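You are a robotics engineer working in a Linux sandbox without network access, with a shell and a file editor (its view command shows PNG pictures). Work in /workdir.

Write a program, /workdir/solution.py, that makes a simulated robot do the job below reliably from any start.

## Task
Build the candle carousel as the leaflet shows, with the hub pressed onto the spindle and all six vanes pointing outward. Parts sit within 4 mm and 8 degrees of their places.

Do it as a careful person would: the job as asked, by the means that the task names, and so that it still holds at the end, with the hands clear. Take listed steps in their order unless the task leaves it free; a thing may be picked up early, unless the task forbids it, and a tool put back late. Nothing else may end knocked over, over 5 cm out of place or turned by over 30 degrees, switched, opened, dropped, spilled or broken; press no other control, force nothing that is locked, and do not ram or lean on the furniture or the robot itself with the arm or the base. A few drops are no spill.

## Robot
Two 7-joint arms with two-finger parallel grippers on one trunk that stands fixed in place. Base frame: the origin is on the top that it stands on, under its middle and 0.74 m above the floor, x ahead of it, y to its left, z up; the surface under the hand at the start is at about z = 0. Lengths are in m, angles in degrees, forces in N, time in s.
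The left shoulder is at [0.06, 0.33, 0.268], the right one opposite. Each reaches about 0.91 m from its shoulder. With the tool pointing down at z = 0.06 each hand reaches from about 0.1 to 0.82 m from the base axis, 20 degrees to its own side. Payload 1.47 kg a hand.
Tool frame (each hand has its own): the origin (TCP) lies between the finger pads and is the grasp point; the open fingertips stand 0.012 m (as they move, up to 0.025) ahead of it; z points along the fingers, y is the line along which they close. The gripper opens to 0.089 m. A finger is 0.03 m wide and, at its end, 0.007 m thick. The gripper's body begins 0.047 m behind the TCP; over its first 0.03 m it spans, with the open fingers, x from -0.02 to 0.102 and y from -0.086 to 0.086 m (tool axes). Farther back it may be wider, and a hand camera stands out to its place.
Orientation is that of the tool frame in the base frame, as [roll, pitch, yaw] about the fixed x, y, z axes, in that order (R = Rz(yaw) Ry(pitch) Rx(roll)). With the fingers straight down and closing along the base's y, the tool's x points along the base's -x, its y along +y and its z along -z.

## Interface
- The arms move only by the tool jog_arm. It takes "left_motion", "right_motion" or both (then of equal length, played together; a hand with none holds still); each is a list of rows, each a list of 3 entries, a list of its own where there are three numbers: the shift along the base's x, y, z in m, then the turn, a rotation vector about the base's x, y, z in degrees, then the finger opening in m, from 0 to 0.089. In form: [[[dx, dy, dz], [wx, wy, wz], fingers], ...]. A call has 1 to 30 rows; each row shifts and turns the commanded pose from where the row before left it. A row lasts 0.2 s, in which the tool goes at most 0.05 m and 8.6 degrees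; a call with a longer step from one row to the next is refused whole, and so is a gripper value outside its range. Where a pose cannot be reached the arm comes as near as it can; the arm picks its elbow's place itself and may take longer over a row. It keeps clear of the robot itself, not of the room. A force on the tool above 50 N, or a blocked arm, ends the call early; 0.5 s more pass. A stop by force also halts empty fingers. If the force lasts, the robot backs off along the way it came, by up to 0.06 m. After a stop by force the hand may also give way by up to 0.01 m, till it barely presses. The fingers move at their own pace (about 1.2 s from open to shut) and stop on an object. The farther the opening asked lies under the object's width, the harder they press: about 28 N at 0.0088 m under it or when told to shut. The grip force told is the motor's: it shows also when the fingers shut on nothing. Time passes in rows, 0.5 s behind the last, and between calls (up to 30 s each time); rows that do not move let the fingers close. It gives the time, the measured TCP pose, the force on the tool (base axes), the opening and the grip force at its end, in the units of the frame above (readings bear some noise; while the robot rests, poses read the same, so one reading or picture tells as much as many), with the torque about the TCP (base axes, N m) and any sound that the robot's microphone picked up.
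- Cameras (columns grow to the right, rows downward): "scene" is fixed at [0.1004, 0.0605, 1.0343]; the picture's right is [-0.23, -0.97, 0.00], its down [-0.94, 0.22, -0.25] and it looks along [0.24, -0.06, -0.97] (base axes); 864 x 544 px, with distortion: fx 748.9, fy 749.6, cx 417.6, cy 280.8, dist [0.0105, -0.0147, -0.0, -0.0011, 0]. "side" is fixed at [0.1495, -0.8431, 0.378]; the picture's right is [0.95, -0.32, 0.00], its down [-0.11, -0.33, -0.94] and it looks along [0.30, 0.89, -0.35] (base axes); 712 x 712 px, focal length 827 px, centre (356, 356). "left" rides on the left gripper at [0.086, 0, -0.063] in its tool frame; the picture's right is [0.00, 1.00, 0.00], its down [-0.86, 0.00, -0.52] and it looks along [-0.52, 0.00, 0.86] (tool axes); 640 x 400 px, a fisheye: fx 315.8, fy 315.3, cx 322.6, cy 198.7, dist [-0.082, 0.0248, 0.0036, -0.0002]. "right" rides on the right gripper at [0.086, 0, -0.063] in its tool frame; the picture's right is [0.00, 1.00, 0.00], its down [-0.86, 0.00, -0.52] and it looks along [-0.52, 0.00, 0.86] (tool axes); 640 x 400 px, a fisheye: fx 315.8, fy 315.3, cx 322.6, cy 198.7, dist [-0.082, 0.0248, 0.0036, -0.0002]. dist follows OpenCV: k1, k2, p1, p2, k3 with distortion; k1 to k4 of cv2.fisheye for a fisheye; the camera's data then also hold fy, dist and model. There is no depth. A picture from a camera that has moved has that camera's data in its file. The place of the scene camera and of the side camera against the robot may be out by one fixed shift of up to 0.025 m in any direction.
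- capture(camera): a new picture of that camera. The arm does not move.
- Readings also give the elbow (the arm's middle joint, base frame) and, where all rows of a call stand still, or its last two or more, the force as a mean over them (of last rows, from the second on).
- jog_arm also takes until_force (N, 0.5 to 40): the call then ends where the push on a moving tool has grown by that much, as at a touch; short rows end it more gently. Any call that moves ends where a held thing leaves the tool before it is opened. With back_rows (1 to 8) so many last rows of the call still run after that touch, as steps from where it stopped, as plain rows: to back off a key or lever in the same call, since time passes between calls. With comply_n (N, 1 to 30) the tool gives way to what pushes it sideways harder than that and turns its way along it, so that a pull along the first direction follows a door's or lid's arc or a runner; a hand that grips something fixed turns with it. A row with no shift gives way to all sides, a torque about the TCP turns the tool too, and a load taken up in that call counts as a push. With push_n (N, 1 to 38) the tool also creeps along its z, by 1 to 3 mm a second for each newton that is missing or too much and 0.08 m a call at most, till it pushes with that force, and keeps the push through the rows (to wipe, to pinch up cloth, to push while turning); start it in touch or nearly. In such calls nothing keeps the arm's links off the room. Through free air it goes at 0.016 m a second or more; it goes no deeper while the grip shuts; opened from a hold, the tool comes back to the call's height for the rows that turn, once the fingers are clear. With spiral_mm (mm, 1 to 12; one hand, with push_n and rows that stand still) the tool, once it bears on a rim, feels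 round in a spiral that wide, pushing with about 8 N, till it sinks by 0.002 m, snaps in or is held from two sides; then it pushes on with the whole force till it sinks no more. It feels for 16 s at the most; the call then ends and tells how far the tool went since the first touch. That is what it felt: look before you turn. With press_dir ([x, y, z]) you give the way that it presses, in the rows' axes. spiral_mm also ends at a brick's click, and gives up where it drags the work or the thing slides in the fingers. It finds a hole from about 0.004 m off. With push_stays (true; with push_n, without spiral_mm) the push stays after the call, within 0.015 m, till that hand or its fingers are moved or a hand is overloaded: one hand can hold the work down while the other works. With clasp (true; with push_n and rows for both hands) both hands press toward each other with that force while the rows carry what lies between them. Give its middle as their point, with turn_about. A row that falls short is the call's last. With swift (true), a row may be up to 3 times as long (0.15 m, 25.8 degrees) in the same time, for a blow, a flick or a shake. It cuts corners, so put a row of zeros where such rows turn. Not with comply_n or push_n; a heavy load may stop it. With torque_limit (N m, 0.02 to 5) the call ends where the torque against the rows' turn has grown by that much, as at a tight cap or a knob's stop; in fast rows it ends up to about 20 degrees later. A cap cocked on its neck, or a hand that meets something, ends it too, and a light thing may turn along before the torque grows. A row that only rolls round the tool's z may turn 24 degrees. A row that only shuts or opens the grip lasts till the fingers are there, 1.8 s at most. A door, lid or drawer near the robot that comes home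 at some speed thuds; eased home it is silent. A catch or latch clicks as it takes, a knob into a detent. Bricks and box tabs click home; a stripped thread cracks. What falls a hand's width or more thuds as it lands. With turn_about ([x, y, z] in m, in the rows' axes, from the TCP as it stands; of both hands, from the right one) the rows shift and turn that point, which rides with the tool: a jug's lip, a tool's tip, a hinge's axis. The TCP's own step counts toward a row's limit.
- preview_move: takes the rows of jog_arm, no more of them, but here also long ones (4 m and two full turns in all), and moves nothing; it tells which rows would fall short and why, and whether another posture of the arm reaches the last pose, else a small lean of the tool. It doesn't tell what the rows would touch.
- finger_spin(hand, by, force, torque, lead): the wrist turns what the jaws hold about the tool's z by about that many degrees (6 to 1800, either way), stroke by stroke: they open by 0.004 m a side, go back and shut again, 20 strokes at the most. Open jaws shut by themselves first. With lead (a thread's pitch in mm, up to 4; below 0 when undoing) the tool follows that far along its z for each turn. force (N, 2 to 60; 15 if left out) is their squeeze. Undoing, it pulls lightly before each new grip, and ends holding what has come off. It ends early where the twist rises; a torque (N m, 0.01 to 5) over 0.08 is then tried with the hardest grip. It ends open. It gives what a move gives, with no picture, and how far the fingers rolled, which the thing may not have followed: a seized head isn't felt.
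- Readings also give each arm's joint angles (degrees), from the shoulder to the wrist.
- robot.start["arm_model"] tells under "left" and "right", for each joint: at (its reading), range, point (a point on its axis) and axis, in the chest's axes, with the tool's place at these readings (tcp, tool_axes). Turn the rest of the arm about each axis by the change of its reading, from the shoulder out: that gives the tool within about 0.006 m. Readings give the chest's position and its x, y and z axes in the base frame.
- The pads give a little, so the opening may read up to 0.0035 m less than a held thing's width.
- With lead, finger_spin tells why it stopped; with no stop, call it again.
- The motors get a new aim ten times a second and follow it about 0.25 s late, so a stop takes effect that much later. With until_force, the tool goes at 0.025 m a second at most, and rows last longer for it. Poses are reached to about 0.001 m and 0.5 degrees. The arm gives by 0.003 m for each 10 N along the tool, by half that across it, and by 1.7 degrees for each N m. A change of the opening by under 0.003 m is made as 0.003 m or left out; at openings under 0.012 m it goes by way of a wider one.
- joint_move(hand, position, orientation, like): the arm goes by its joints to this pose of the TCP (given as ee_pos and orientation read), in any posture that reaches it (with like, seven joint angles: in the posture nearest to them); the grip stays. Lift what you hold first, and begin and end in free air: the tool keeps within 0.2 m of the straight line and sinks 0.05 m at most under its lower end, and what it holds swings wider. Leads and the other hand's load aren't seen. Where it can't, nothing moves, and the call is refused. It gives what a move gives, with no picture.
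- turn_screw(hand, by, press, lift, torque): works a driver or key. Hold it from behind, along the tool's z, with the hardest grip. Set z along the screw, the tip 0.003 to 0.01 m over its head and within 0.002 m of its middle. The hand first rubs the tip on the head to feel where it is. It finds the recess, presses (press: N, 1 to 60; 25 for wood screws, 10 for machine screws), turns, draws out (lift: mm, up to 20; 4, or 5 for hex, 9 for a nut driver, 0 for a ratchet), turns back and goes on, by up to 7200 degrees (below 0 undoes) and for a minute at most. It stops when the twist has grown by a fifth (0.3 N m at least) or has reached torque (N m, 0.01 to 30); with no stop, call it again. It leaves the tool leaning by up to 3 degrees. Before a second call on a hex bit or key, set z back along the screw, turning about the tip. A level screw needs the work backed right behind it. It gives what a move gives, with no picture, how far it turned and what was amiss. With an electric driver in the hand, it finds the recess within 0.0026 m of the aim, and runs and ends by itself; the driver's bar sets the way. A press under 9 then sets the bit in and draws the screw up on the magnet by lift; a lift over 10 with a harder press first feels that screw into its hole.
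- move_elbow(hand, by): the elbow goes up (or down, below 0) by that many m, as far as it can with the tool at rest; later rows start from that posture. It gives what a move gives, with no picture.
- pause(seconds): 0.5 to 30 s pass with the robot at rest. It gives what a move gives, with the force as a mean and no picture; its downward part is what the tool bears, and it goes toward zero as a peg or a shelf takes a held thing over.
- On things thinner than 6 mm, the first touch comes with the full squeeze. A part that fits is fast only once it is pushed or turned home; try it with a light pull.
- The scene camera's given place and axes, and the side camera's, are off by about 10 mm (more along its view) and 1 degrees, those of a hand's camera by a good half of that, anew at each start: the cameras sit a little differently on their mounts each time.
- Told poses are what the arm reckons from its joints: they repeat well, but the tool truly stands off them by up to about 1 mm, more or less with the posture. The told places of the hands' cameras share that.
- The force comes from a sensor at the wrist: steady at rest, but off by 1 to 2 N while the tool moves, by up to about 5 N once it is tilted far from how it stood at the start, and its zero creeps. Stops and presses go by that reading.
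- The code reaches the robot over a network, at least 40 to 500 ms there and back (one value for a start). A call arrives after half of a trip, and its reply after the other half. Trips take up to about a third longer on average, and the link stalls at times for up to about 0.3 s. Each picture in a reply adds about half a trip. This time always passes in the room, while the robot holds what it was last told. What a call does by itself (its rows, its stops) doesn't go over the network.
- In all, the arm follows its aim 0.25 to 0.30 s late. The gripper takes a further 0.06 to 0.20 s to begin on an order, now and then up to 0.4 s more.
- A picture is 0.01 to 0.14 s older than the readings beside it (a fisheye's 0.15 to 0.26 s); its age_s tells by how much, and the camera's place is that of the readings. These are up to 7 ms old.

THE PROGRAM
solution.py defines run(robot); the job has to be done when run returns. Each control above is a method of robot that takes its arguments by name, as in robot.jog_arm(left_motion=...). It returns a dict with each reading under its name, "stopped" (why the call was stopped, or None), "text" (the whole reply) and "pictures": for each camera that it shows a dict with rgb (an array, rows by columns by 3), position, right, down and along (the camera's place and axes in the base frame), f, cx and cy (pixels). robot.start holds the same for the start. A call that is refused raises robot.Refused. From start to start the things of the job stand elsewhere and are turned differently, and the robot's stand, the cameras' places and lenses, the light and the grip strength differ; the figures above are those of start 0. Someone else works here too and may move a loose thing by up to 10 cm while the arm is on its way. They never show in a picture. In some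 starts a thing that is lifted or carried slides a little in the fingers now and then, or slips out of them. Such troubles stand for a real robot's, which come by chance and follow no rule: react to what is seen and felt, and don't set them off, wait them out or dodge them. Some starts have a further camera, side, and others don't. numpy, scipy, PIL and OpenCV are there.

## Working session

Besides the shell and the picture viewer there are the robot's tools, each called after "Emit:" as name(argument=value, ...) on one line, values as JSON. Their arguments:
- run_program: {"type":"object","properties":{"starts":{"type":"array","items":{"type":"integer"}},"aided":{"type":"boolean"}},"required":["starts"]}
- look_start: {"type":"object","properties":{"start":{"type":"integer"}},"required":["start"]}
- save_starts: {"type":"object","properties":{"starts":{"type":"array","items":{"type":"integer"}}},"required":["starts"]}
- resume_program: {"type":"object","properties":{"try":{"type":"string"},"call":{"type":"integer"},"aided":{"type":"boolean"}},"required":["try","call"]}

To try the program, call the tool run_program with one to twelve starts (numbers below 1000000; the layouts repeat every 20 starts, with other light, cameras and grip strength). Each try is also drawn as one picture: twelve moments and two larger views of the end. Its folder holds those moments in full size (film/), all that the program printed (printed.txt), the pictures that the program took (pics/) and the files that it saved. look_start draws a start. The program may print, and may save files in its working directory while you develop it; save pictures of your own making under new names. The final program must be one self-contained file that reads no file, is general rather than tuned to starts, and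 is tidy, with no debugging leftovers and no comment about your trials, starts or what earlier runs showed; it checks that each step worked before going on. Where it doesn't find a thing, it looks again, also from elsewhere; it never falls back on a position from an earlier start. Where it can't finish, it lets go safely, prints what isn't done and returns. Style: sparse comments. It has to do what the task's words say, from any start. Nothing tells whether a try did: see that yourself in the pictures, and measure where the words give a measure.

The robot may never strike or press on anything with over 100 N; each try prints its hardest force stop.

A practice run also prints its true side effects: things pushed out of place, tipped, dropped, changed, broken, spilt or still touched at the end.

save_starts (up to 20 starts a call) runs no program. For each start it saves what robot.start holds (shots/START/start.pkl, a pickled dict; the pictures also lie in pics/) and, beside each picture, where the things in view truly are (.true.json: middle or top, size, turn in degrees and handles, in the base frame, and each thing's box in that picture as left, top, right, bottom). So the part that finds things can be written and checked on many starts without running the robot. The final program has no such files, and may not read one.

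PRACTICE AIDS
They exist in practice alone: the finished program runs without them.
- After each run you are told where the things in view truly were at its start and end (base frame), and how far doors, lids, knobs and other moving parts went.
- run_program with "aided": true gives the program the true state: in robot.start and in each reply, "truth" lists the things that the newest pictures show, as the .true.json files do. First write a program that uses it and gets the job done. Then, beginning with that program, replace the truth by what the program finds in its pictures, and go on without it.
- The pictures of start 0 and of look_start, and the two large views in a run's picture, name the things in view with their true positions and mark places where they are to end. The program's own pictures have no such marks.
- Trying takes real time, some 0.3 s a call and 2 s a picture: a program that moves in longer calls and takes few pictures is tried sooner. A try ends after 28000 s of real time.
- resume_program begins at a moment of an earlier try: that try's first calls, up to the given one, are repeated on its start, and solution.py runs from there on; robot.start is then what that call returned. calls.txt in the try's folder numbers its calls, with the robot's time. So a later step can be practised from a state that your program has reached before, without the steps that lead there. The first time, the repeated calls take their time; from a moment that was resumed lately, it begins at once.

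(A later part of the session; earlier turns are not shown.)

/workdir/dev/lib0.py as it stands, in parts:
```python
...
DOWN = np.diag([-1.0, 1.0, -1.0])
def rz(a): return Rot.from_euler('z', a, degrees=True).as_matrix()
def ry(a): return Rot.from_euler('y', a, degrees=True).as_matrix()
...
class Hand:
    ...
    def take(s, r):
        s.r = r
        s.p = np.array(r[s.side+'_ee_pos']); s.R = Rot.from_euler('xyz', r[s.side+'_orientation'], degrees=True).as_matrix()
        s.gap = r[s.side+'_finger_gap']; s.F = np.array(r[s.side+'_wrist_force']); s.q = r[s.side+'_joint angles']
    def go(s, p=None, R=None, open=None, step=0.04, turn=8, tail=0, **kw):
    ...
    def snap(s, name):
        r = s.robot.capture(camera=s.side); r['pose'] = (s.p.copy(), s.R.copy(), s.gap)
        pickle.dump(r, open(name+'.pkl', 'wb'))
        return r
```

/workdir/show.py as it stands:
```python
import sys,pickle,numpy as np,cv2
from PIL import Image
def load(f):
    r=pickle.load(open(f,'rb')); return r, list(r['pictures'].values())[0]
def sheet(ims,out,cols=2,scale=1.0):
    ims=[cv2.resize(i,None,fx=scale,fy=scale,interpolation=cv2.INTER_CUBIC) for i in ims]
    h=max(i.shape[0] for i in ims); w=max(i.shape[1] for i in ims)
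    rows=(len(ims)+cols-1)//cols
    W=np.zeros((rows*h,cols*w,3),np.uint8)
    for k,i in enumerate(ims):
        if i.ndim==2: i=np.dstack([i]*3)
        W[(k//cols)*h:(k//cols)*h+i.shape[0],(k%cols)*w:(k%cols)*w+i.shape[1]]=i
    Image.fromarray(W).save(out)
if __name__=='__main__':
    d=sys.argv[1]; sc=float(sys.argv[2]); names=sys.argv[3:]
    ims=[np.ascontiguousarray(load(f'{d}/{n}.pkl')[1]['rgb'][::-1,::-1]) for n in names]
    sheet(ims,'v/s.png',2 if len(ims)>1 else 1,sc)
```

View /workdir/v/a.png

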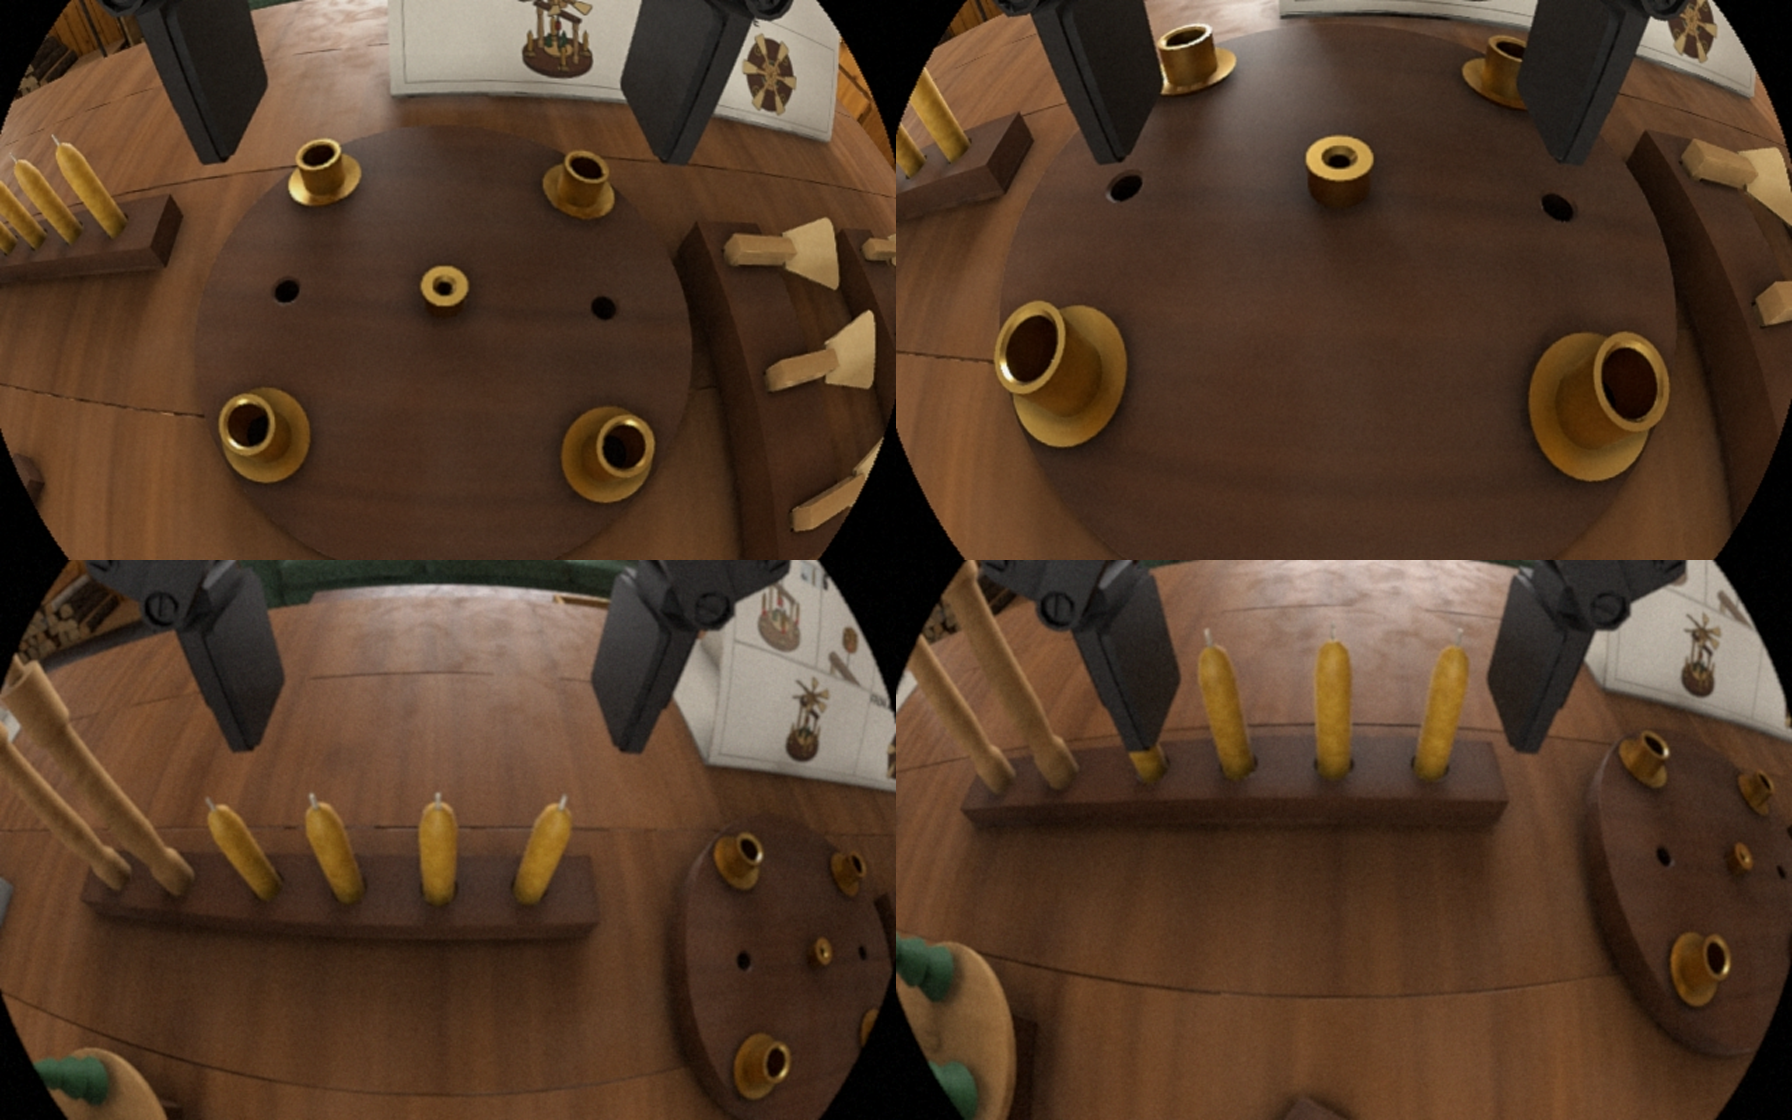

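View /workdir/v/b.png

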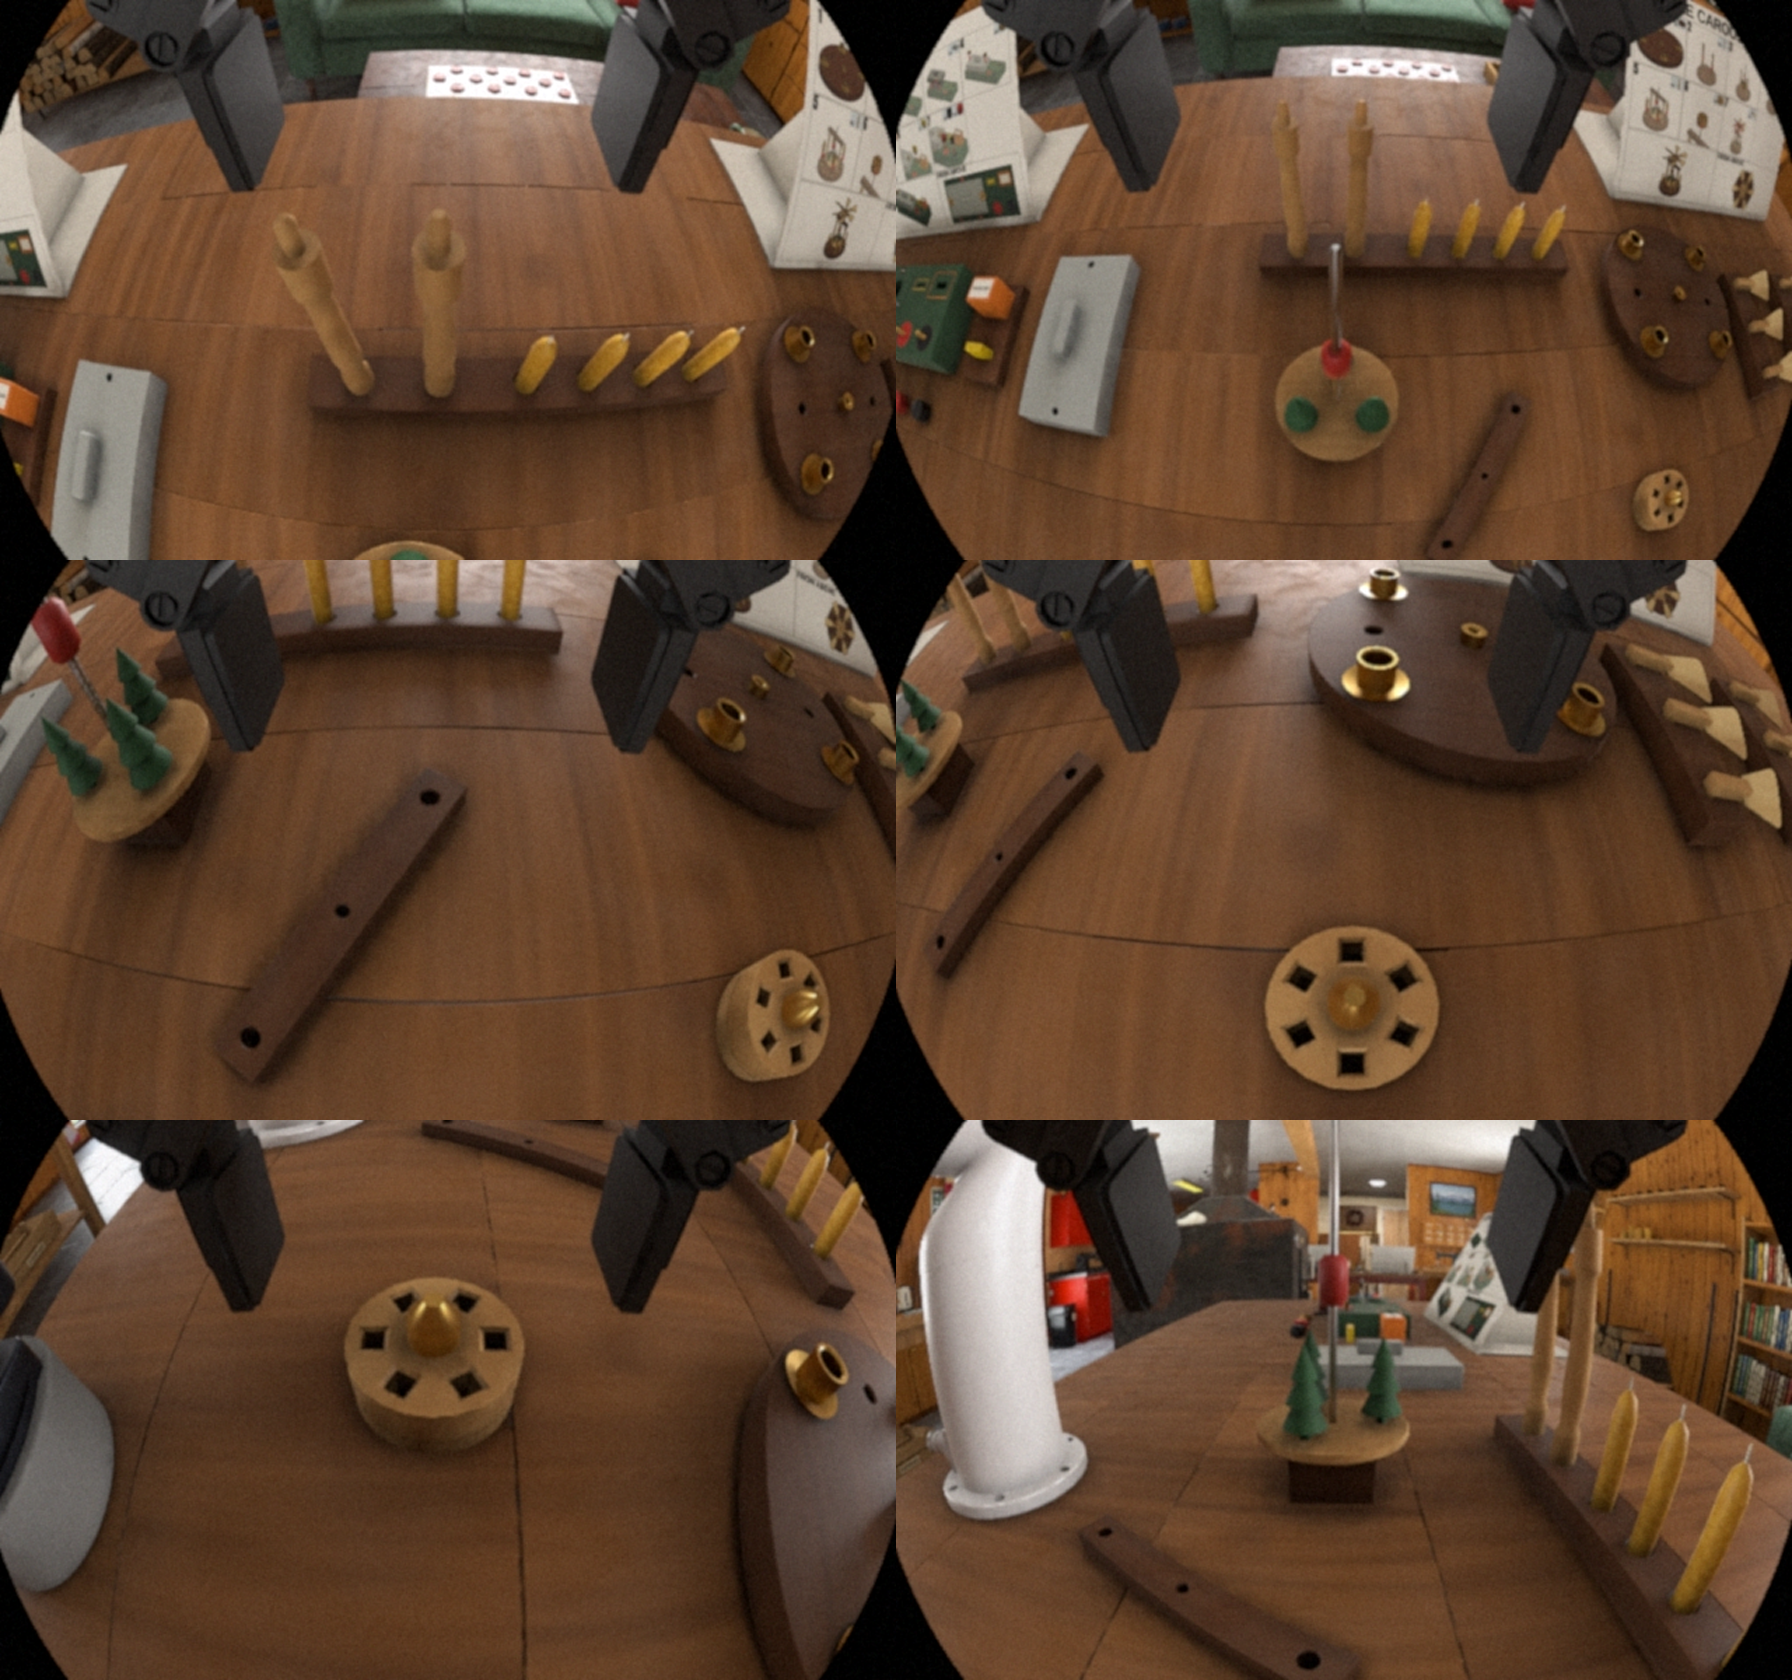

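View /workdir/v/s.png

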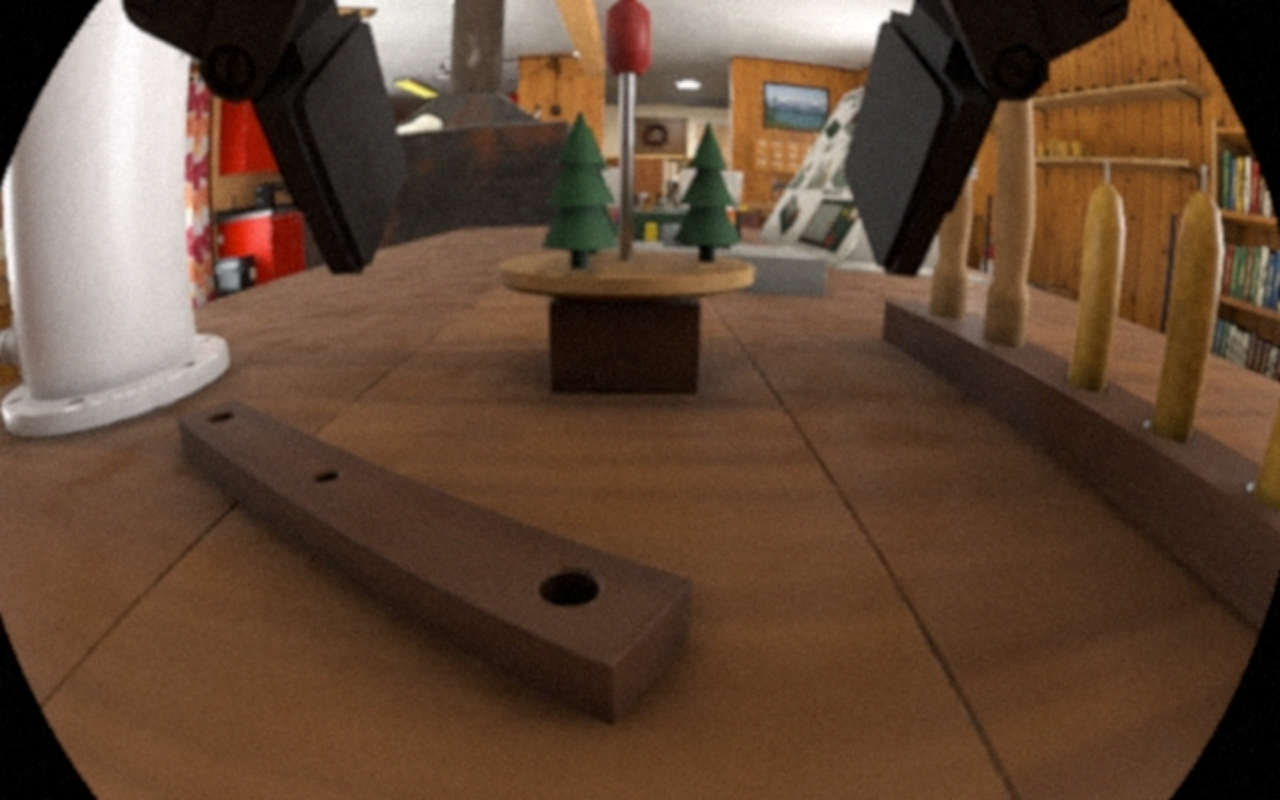

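```bash
cd /workdir; python3 - <<'E'
import pickle,numpy as np
from scipy.spatial.transform import Rotation as Rot
np.set_printoptions(precision=4,suppress=True,linewidth=200)
for s in range(0,20,3):
    st=pickle.load(open(f'shots/{s}/start.pkl','rb'))
    for h in ('left','right'):
        p=st['pictures'][h]; R=Rot.from_euler('xyz',st[h+'_orientation'],degrees=True).as_matrix()
        print(s,h,R.T@(p['position']-st[h+'_ee_pos']),R.T@p['along'],R.T@p['right'],p['f'],p['fy'],p['cx'],p['cy'],p['dist'],p['rgb'].shape)
r=pickle.load(open('runs/003_start0/hub2.pkl','rb'))
print(r.keys()); print(r['truth'] if not isinstance(r['truth'],list) else r['truth'][:2])
from show import sheet
sheet([pickle.load(open(f'shots/{s}/start.pkl','rb'))['pictures'][h]['rgb'][::-1,::-1] for s in range(1,11) for h in ('left','right')],'v/s.png',4,0.7)
E
```

```text
0 left [ 0.0861 -0.0004 -0.0631] [-0.5172 -0.0013  0.8559] [-0.001  1.     0.001] 315.8 315.3 322.6 198.7 [-0.082   0.0248  0.0036 -0.0002] (400, 640, 3)
0 right [ 0.0871 -0.0007 -0.0628] [-0.5176 -0.0015  0.8556] [-0.0024  1.      0.0004] 315.8 315.3 322.6 198.7 [-0.082   0.0248  0.0036 -0.0002] (400, 640, 3)
3 left [ 0.0856 -0.0001 -0.0634] [-0.5175  0.0016  0.8557] [-0.0001  1.     -0.002 ] 315.8 315.3 322.6 198.7 [-0.082   0.0248  0.0036 -0.0002] (400, 640, 3)
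3 right [ 0.0858 -0.0012 -0.0629] [-0.5176  0.0018  0.8556] [ 0.0002  1.     -0.002 ] 315.8 315.3 322.6 198.7 [-0.082   0.0248  0.0036 -0.0002] (400, 640, 3)
6 left [ 0.0868  0.0001 -0.0633] [-0.5175 -0.0001  0.8558] [-0.0001  1.      0.0001] 315.8 315.3 322.6 198.7 [-0.082   0.0248  0.0036 -0.0002] (400, 640, 3)
6 right [ 0.0868  0.0006 -0.0628] [-0.517  -0.0006  0.8559] [-0.      1.      0.0007] 315.8 315.3 322.6 198.7 [-0.082   0.0248  0.0036 -0.0002] (400, 640, 3)
9 left [ 0.0864 -0.0005 -0.0633] [-0.5173 -0.0002  0.8558] [0.0004 1.     0.0005] 315.8 315.3 322.6 198.7 [-0.082   0.0248  0.0036 -0.0002] (400, 640, 3)
9 right [ 0.0865 -0.0004 -0.063 ] [-0.5171 -0.0008  0.8559] [-0.0012  1.      0.0002] 315.8 315.3 322.6 198.7 [-0.082   0.0248  0.0036 -0.0002] (400, 640, 3)
12 left [ 0.0857 -0.0001 -0.0634] [-0.5159  0.0001  0.8566] [-0.001   1.     -0.0008] 315.8 315.3 322.6 198.7 [-0.082   0.0248  0.0036 -0.0002] (400, 640, 3)
12 right [ 0.0856 -0.0006 -0.063 ] [-0.5167 -0.0004  0.8562] [-0.0009  1.      0.0001] 315.8 315.3 322.6 198.7 [-0.082   0.0248  0.0036 -0.0002] (400, 640, 3)
15 left [ 0.0867 -0.0001 -0.0635] [-0.5163 -0.0015  0.8564] [-0.0016  1.      0.0007] 315.8 315.3 322.6 198.7 [-0.082   0.0248  0.0036 -0.0002] (400, 640, 3)
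15 right [ 0.087   0.0002 -0.0631] [-0.5167 -0.0021  0.8561] [-0.0019  1.      0.0012] 315.8 315.3 322.6 198.7 [-0.082   0.0248  0.0036 -0.0002] (400, 640, 3)
18 left [ 0.0862 -0.0002 -0.0632] [-0.5175 -0.0005  0.8557] [-0.0014  1.     -0.0003] 315.8 315.3 322.6 198.7 [-0.082   0.0248  0.0036 -0.0002] (400, 640, 3)
18 right [ 0.0867 -0.0001 -0.0629] [-0.5182 -0.0005  0.8553] [-0.0008  1.     -0.0001] 315.8 315.3 322.6 198.7 [-0.082   0.0248  0.0036 -0.0002] (400, 640, 3)
dict_keys(['stopped', 'text', 'taken', 'truth', 'pictures', 'pose'])
[{'name': 'carousel base', 'centre': [0.386, -0.025, 0.02], 'size': [0.204, 0.204, 0.04], 'yaw': -96.0, 'tilt': 0, 'foot_top_z': [0.0, 0.04]}, {'name': 'pillar', 'centre': [0.44, 0.385, 0.094], 'size': [0.018, 0.018, 0.177], 'yaw': -90.0, 'tilt': 0, 'foot_top_z': [0.005, 0.182]}]
```

View /workdir/v/s.png

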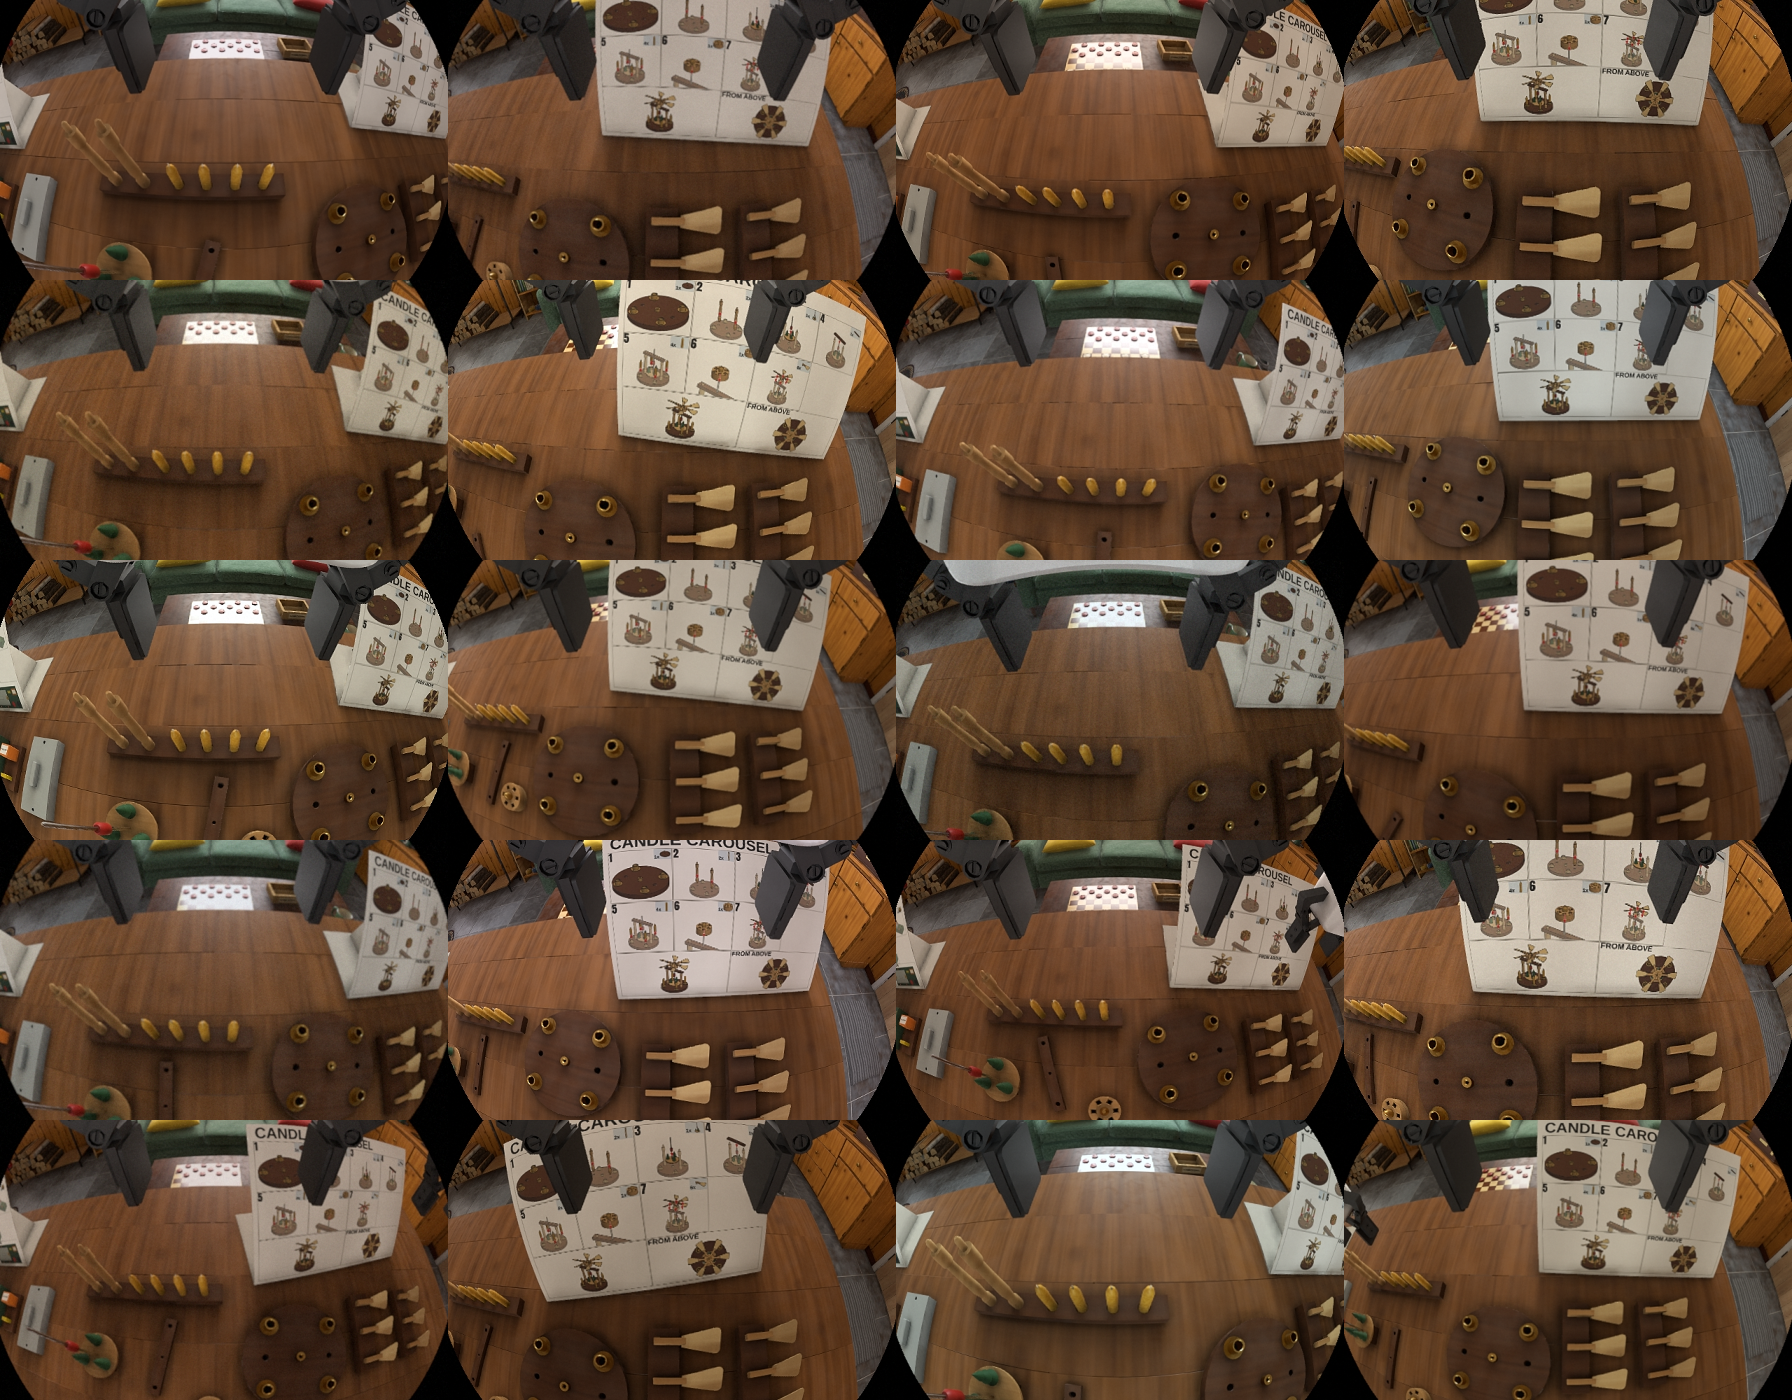

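View /workdir/runs/003_start0/film.png

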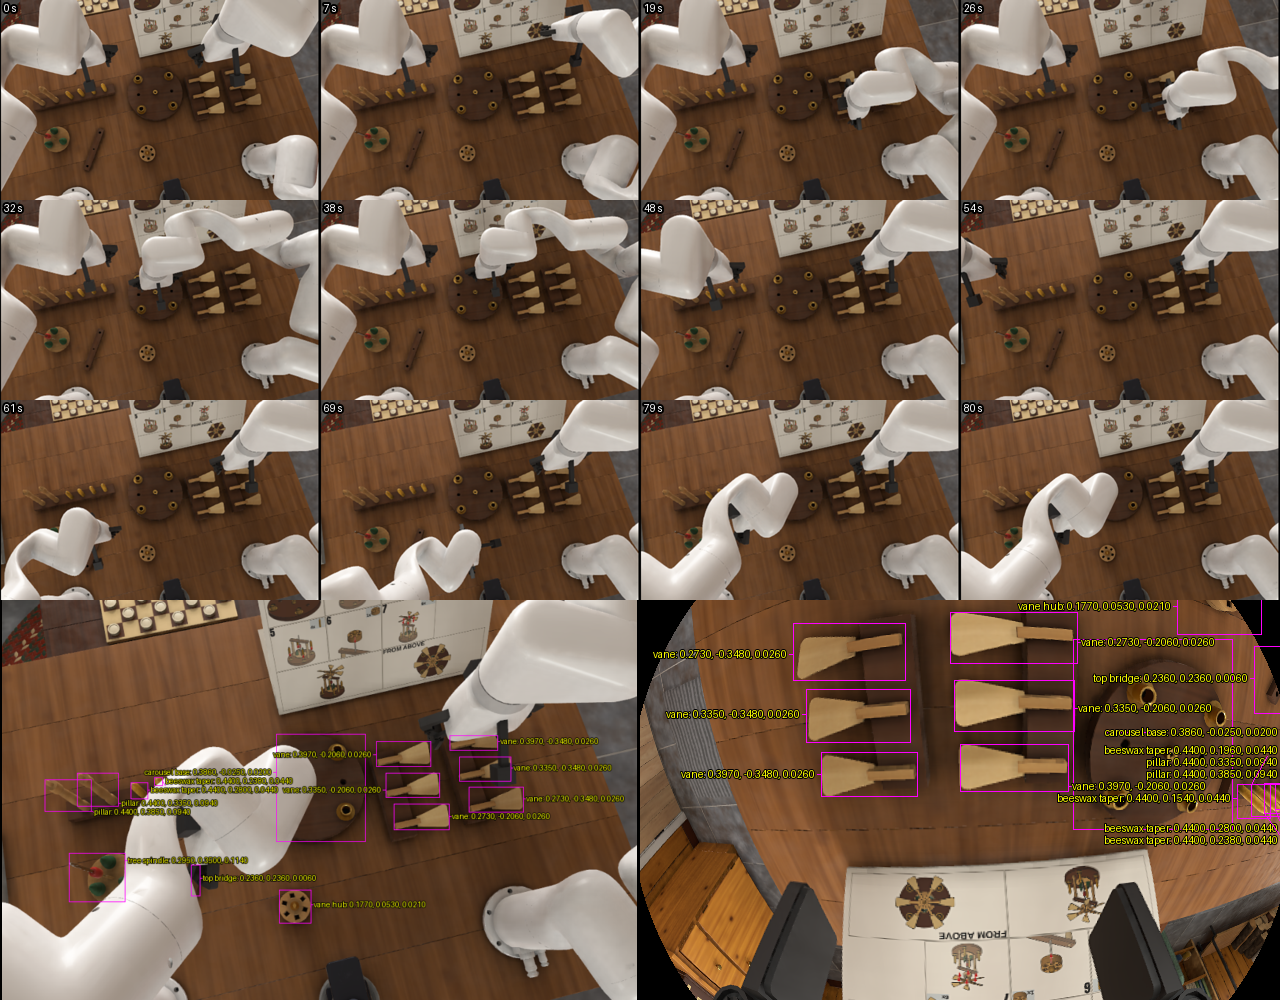

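```bash
cd /workdir; python3 - <<'E'
import pickle,numpy as np,glob
from show import load
np.set_printoptions(precision=4,suppress=True,linewidth=200)
for n in 'leaf1 leaf3 vane1 vane4 vane5 base1 base3 taper1 pillar1 hub1 hub2 spindle3'.split():
    r,p=load(f'runs/003_start0/{n}.pkl'); P,R,g=r['pose']
    print(n,R.T@(p['position']-P),R.T@p['along'],R.T@p['right'],r['taken'],p['age_s'])
print(p['position'].tolist(),p['along'].tolist())
E
```

```text
leaf1 [ 0.0872 -0.0004 -0.0631] [-0.5178 -0.0016  0.8555] [-0.0009  1.      0.0015]  0.196
leaf3 [ 0.0871 -0.0003 -0.0632] [-0.5166 -0.0019  0.8562] [-0.0012  1.      0.0015]  0.205
vane1 [ 0.0869 -0.0006 -0.063 ] [-0.5177 -0.0009  0.8556] [-0.0009  1.      0.0005]  0.203
vane4 [ 0.086   0.0008 -0.063 ] [-0.5148 -0.0029  0.8573] [-0.0036  1.      0.0012]  0.187
vane5 [ 0.0861 -0.0005 -0.0631] [-0.5172 -0.0014  0.8559] [-0.0018  1.0001  0.0006]  0.208
base1 [ 0.0868 -0.0008 -0.0629] [-0.5179 -0.0013  0.8554] [-0.0021  1.      0.0002]  0.199
base3 [ 0.0868 -0.0002 -0.0628] [-0.5179 -0.0018  0.8554] [-0.0023  1.      0.0006]  0.2
taper1 [ 0.0863 -0.0004 -0.063 ] [-0.5175 -0.0011  0.8557] [-0.0019  1.      0.0001]  0.177
pillar1 [ 0.0862 -0.0004 -0.0634] [-0.5179 -0.0025  0.8555] [-0.0026  1.      0.0014]  0.201
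hub1 [ 0.0864 -0.0006 -0.0633] [-0.5174 -0.0014  0.8557] [-0.0016  1.      0.0006]  0.198
hub2 [ 0.0866 -0.0001 -0.0633] [-0.5166 -0.0015  0.8563] [-0.0016  1.      0.0008]  0.201
spindle3 [ 0.0861  0.0004 -0.0635] [-0.5166 -0.0022  0.8562] [-0.0015  1.      0.0017]  0.186
[0.2949, 0.1329, 0.0632] [-0.0009, 0.9461, -0.3238]
```

```bash
cd /workdir; cat >> dev/lib0.py <<'E'
CAM_P = np.array([0.0863, 0, -0.0631]); CAM_A = np.array([-0.517, 0, 0.856])
def aim(at, dist, yaw, tilt):
    R = rz(yaw) @ ry(tilt) @ DOWN
    return np.array(at) - R @ (CAM_P + dist*CAM_A), R
E
cat dev/lib0.py > solution.py; cat >> solution.py <<'E'
def run(robot):
    L, R = Hand(robot,'left'), Hand(robot,'right')
    B = np.array([0.386,-0.025,0.02])
    R.go([0.33,-0.33,0.3], rz(-30)@DOWN)
    for H, sg in ((L,1),(R,-1)):
        k = 0
        for yaw,tilt,d in [(10,25,0.30),(10,0,0.2),(10,-20,0.27),(70,20,0.18),(70,-10,0.26),(130,0,0.2),(130,25,0.26),(190,25,0.18),(190,0,0.24),(250,10,0.22),(160,10,0.22),(70,10,0.22)]:
            p, Q = aim(B, d, sg*yaw, tilt)
            H.go(p, Q, tail=2); a = H.p.copy()
            H.take(robot.pause(seconds=1.0)); print('   settle', (H.p-a)*1e3)
            H.snap(f'{H.side}_b{k}'); k += 1
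        p, Q = aim([0.3,-0.1*sg+0.05,0], 0.3, sg*10, 0)
        H.go([0.44,-0.2,0.2] if sg<0 else [0.44,-0.1,0.2], ry(-20)@DOWN)
        for g in (0.089,0.06,0.03,0.014,0.0):
            H.go(open=g, tail=2); H.snap(f'{H.side}_g{int(g*1000)}')
        H.go([0.35,0.33*sg,0.32], rz(sg*30)@DOWN, open=0.089)
    print(robot.preview_move(left_motion=[[[-0.19,-0.11,-0.31],[0,0,0],0.05]]))
    print(robot.preview_move(left_motion=[[[0,0,0],[0,0,-80],0.05]]))
    print(robot.preview_move(left_motion=[[[0,0,0],[0,0,80],0.05]]))
E
```

```text
(no output)
```

Emit:
run_program(starts=[0])

```text
start 0: the program ran to its end; ended at 169 s after 100 calls; force stops 0; side effects: none; picture: runs/004_start0/film.png
truly, at the start (base frame, m): carousel base middle [0.386, -0.025, 0.02], turned -96.0 degrees; pillar middle [0.44, 0.385, 0.094], turned -90.0 degrees; pillar middle [0.44, 0.335, 0.094], turned -90.0 degrees; beeswax taper middle [0.44, 0.28, 0.044], turned -90.0 degrees; beeswax taper middle [0.44, 0.238, 0.044], turned -90.0 degrees; beeswax taper middle [0.44, 0.196, 0.044], turned -90.0 degrees; beeswax taper middle [0.44, 0.154, 0.044], turned -90.0 degrees; tree spindle middle [0.295, 0.35, 0.114], turned -90.0 degrees; top bridge middle [0.236, 0.236, 0.006], turned -31.0 degrees; vane middle [0.273, -0.206, 0.026], turned -90.0 degrees; vane middle [0.335, -0.206, 0.026], turned -90.0 degrees; vane middle [0.397, -0.206, 0.026], turned -90.0 degrees; vane middle [0.273, -0.348, 0.026], turned -90.0 degrees; vane middle [0.335, -0.348, 0.026], turned -90.0 degrees; vane middle [0.397, -0.348, 0.026], turned -90.0 degrees; vane hub middle [0.177, 0.053, 0.021], turned -120.0 degrees
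truly, at the end (base frame, m): carousel base middle [0.386, -0.025, 0.02], turned -96.0 degrees; pillar middle [0.44, 0.385, 0.094], turned -90.0 degrees; pillar middle [0.44, 0.335, 0.094], turned -90.0 degrees; beeswax taper middle [0.44, 0.28, 0.044], turned -90.0 degrees; beeswax taper middle [0.44, 0.238, 0.044], turned -90.0 degrees; beeswax taper middle [0.44, 0.196, 0.044], turned -90.0 degrees; beeswax taper middle [0.44, 0.154, 0.044], turned -90.0 degrees; tree spindle middle [0.295, 0.35, 0.114], turned -90.0 degrees; top bridge middle [0.236, 0.236, 0.006], turned -31.0 degrees; vane middle [0.273, -0.206, 0.026], turned -90.0 degrees; vane middle [0.335, -0.206, 0.026], turned -90.0 degrees; vane middle [0.397, -0.206, 0.026], turned -90.0 degrees; vane middle [0.273, -0.348, 0.026], turned -90.0 degrees; vane middle [0.335, -0.348, 0.026], turned -90.0 degrees; vane middle [0.397, -0.348, 0.026], turned -90.0 degrees; vane hub middle [0.177, 0.053, 0.021], turned -120.0 degrees
]
right t=134.4 cmd [ 0.3878 -0.03    0.1481] err mm [ 0.0945 -0.4395  1.0175] deg [0.19 0.07 0.1 ] F [-0.2 -0.1  0. ] gap 0.0888 [56.7, 4.0, -10.6, 125.5, -9.8, 55.3, 122.0] []
   settle [0. 0. 0.]
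right t=140.8 cmd [ 0.391  -0.0232  0.1481] err mm [ 0.3395 -0.6055  0.2175] deg [-0.03  0.09 -0.  ] F [-0.3 -0.1  0.3] gap 0.0888 [53.8, -2.8, -9.7, 136.9, -7.4, 37.0, 29.6] []
   settle [0.  0.1 0. ]
right t=147.0 cmd [ 0.3842 -0.02    0.1481] err mm [-0.3945  0.7395  0.5175] deg [-0.03 -0.22 -0.13] F [ 0.1 -0.1  0.1] gap 0.0888 [53.7, -0.2, -13.4, 132.4, 13.1, 44.9, -78.6] []
   settle [0.  0.  0.1]
right t=152.5 cmd [ 0.44 -0.2   0.2 ] err mm [0.1 0.4 0.2] deg [ 0.19 -0.3  -0.03] F [-0.2  0.1  0.2] gap 0.0888 [46.8, -25.4, -25.3, 150.0, -30.1, 37.6, -136.4] []
right t=154.0 cmd [ 0.44 -0.2   0.2 ] err mm [0.1 0.6 0.1] deg [ 0.19 -0.2  -0.23] F [-0.3  0.2  0.1] gap 0.0888 [46.8, -25.3, -25.2, 149.9, -30.1, 37.7, -136.2] []
right t=156.7 cmd [ 0.44 -0.2   0.2 ] err mm [0.1 0.6 0.1] deg [ 0.19 -0.2  -0.23] F [-0.3  0.2  0.2] gap 0.0601 [46.8, -25.3, -25.2, 149.9, -30.1, 37.7, -136.2] []
right t=159.5 cmd [ 0.44 -0.2   0.2 ] err mm [0.1 0.7 0.1] deg [ 0.19 -0.2  -0.23] F [-0.3  0.2  0.3] gap 0.03 [46.8, -25.3, -25.2, 149.9, -30.1, 37.7, -136.2] []
right t=162.0 cmd [ 0.44 -0.2   0.2 ] err mm [0.1 0.7 0.1] deg [ 0.19 -0.2  -0.23] F [-0.2  0.2  0.2] gap 0.0141 [46.8, -25.3, -25.2, 149.9, -30.1, 37.7, -136.2] []
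right t=164.6 cmd [ 0.44 -0.2   0.2 ] err mm [0.1 0.7 0. ] deg [ 0.19 -0.2  -0.23] F [-0.4  0.1  0.2] gap 0.0 [46.8, -25.3, -25.2, 149.9, -30.1, 37.6, -136.2] []
right t=167.3 cmd [ 0.35 -0.33  0.32] err mm [-0.2  0.4  0.5] deg [-0.11 -0.4  -0.2 ] F [-0.2  0.1  0. ] gap 0.0888 [36.3, -42.7, -24.7, 134.0, -16.7, 85.8, -131.0] []
{'stopped': None, 'text': 'left hand would fall short: row 1 (row 1: joint 2, 4 at its end (1 is at the shoulder); short by 0.065 m and 0.0 degrees; no clear posture reaches the last pose from here; it does with the tool turned by [4.0, 14.0, 0.0] degrees about the base axes)', 'left hand would fall short': 'row 1 (row 1: joint 2, 4 at its end (1 is at the shoulder); short by 0.065 m and 0.0 degrees; no clear posture reaches the last pose from here; it does with the tool turned by [4.0, 14.0, 0.0] degrees about the base axes)', 'pictures': {}}
{'stopped': None, 'text': 'every row is in reach', 'every row is in reach': '', 'pictures': {}}
{'stopped': None, 'text': 'every row is in reach', 'every row is in reach': '', 'pictures': {}}
```

```bash
cd /workdir; cut -c1-210 runs/004_start0/printed.txt | grep -v settle | head -32 | sed 's/F \[.*gap//'; python3 show.py runs/004_start0 1.3 left_g89 left_g30 right_g89 right_g14 
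```

```text
right t=2.5 cmd [ 0.33 -0.33  0.3 ] err mm [ 0.7 -0.2  1.1] deg [ 0.12 -0.19 -0.1 ]  0.0888 [43.0, -49.9, -28.7, 139.1, -21.5, 87.1, -125.2] []
left t=4.8 cmd [ 0.4052 -0.0216  0.2246] err mm [-0.2108  0.2126 -0.528 ] deg [ 0.12 -0.18  0.16]  0.0888 [42.9, 17.9, -7.0, 94.6, 19.7, 85.9, -138.5] []
left t=9.4 cmd [ 0.3692 -0.028   0.1281] err mm [-0.6598 -0.2306  0.1   ] deg [ 0.02 -0.1  -0.  ]  0.0888 [53.3, 8.0, -4.1, 124.8, 0.6, 47.2, -121.2] []
left t=14.0 cmd [ 0.2801 -0.0437  0.1597] err mm [0.1086 0.1745 0.2391] deg [ 0.11 -0.08 -0.07]  0.0888 [62.8, -4.1, 4.4, 135.7, -26.8, 47.1, -84.6] []
left t=19.7 cmd [ 0.3945 -0.0017  0.1078] err mm [-0.17    0.4288 -0.5053] deg [0. 0. 0.]  0.0888 [46.3, 7.6, -7.6, 131.8, 32.9, 38.8, -96.8] []
left t=24.4 cmd [ 0.3603 -0.0956  0.1687] err mm [-0.1215  0.6511 -0.3815] deg [ 0.09 -0.03  0.  ]  0.0888 [67.0, 17.6, -10.1, 103.9, -5.5, 64.9, -50.3] []
left t=29.8 cmd [ 0.397  -0.0381  0.1281] err mm [-0.2917  0.8994 -0.4   ] deg [-0.14  0.01 -0.1 ]  0.0888 [63.4, 12.8, -16.6, 119.1, 5.0, 48.5, -6.3] []
left t=34.5 cmd [ 0.3707 -0.0068  0.1849] err mm [-0.015   0.9841 -1.0562] deg [-0.04 -0.27 -0.12]  0.0888 [62.2, -12.8, -15.8, 147.9, -5.5, 19.3, 0.6] []
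left t=40.0 cmd [ 0.3542 -0.0306  0.1053] err mm [-0.8679  0.1129 -0.8128] deg [-0. -0. -0.]  0.0888 [50.1, 6.2, 7.8, 135.1, -42.6, 36.6, 102.0] []
left t=44.6 cmd [ 0.4232 -0.0184  0.1623] err mm [-0.206   0.4396 -0.14  ] deg [-0.08 -0.12 -0.  ]  0.0888 [42.9, 10.2, 0.9, 115.8, -0.2, 53.9, 53.9] []
left t=50.2 cmd [ 0.3878 -0.02    0.1481] err mm [ 0.0945  0.2395 -0.3825] deg [ 0.09 -0.03  0.1 ]  0.0888 [52.1, 10.8, -1.7, 116.8, -9.9, 58.0, 126.1] []
left t=56.5 cmd [ 0.391  -0.0268  0.1481] err mm [ 0.3395 -0.3945 -0.5825] deg [0.16 0.15 0.32]  0.0888 [44.6, 3.9, 4.1, 129.1, -8.1, 38.8, 34.9] []
left t=62.8 cmd [ 0.3842 -0.03    0.1481] err mm [-0.5945 -0.9395  0.0175] deg [-0.  -0.  -0.1]  0.0888 [36.5, 5.9, 8.5, 125.3, 11.6, 45.3, -73.0] []
left t=68.2 cmd [ 0.44 -0.1   0.2 ] err mm [-0.2 -1.3 -0.9] deg [-0.09  0.   -0.23]  0.0888 [41.5, 13.8, 12.9, 109.0, -25.9, 48.1, -110.6] []
left t=69.8 cmd [ 0.44 -0.1   0.2 ] err mm [ 0.  -1.  -0.5] deg [-0.19 -0.1  -0.07]  0.0888 [41.5, 13.7, 12.9, 109.1, -25.9, 48.1, -110.5] []
left t=72.6 cmd [ 0.44 -0.1   0.2 ] err mm [ 0.  -1.  -0.5] deg [-0.19 -0.   -0.07]  0.0601 [41.5, 13.7, 12.9, 109.1, -25.9, 48.1, -110.5] []
left t=75.4 cmd [ 0.44 -0.1   0.2 ] err mm [ 0.  -1.  -0.6] deg [-0.19 -0.   -0.07]  0.03 [41.5, 13.7, 12.9, 109.1, -25.9, 48.1, -110.5] []
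left t=77.9 cmd [ 0.44 -0.1   0.2 ] err mm [ 0.  -1.  -0.6] deg [-0.19 -0.   -0.07]  0.0141 [41.5, 13.7, 12.9, 109.1, -25.9, 48.1, -110.5] []
left t=80.5 cmd [ 0.44 -0.1   0.2 ] err mm [ 0.  -1.  -0.6] deg [-0.19 -0.   -0.07]  0.0 [41.5, 13.7, 12.9, 109.1, -25.9, 48.0, -110.5] []
left t=85.2 cmd [0.35 0.33 0.32] err mm [ 0.7 -1.6 -0.1] deg [-0.1   0.17  0.1 ]  0.0888 [24.7, -39.2, -17.2, 134.0, -10.7, 84.2, -137.6] []
right t=88.9 cmd [ 0.4052 -0.0284  0.2246] err mm [-0.4108 -0.5126  0.772 ] deg [ 0.05 -0.21 -0.14]  0.0888 [62.7, 14.2, -33.7, 101.6, 23.1, 87.1, -146.9] []
right t=93.6 cmd [ 0.3692 -0.022   0.1281] err mm [-0.3598 -0.5694  1.    ] deg [ 0.18 -0.13  0.2 ]  0.0888 [73.3, 1.6, -28.5, 132.9, 1.2, 45.5, -126.2] []
right t=98.1 cmd [ 0.2801 -0.0063  0.1597] err mm [-0.1914 -0.8745  1.0391] deg [ 0.19 -0.03  0.17]  0.0888 [82.4, -13.8, -17.9, 144.8, -32.6, 47.5, -83.2] []
right t=103.9 cmd [ 0.3945 -0.0483  0.1078] err mm [-0.17   -0.6288  0.5947] deg [ 0.1  -0.26 -0.  ]  0.0888 [72.5, 3.2, -39.3, 137.5, 34.4, 40.1, -103.3] []
right t=108.6 cmd [0.3603 0.0456 0.1687] err mm [-0.7215 -0.7511  0.5185] deg [-0.12 -0.25 -0.16]  0.0888 [89.5, 11.8, -36.5, 114.6, -1.9, 61.3, -55.7] []
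right t=114.1 cmd [ 0.397  -0.0119  0.1281] err mm [ 0.1083 -0.8994  0.3   ] deg [-0.08  0.06 -0.1 ]  0.0888 [84.5, 8.5, -42.0, 126.8, 7.8, 47.3, -12.4] []
right t=118.9 cmd [ 0.3707 -0.0432  0.1849] err mm [-0.315  -0.9841  0.0438] deg [-0.21  0.06 -0.14]  0.0888 [77.1, -24.0, -38.2, 153.0, -25.3, 23.4, 9.7] []
right t=124.3 cmd [ 0.3542 -0.0194  0.1053] err mm [-0.8679 -0.2129  0.4872] deg [ 0.09 -0.02 -0.06]  0.0888 [59.3, -1.0, -6.1, 144.0, -44.1, 33.1, 99.9] []
right t=129.0 cmd [ 0.4232 -0.0316  0.1623] err mm [ 0.094  -0.3396  0.76  ] deg [-0.08  0.12 -0.1 ]  0.0888 [51.9, 4.6, -12.8, 122.8, 1.3, 52.9, 48.5] []
right t=134.4 cmd [ 0.3878 -0.03    0.1481] err mm [ 0.0945 -0.4395  1.0175] deg [0.19 0.07 0.1 ]  0.0888 [56.7, 4.0, -10.6, 125.5, -9.8, 55.3, 122.0] []
right t=140.8 cmd [ 0.391  -0.0232  0.1481] err mm [ 0.3395 -0.6055  0.2175] deg [-0.03  0.09 -0.  ]  0.0888 [53.8, -2.8, -9.7, 136.9, -7.4, 37.0, 29.6] []
right t=147.0 cmd [ 0.3842 -0.02    0.1481] err mm [-0.3945  0.7395  0.5175] deg [-0.03 -0.22 -0.13]  0.0888 [53.7, -0.2, -13.4, 132.4, 13.1, 44.9, -78.6] []
```

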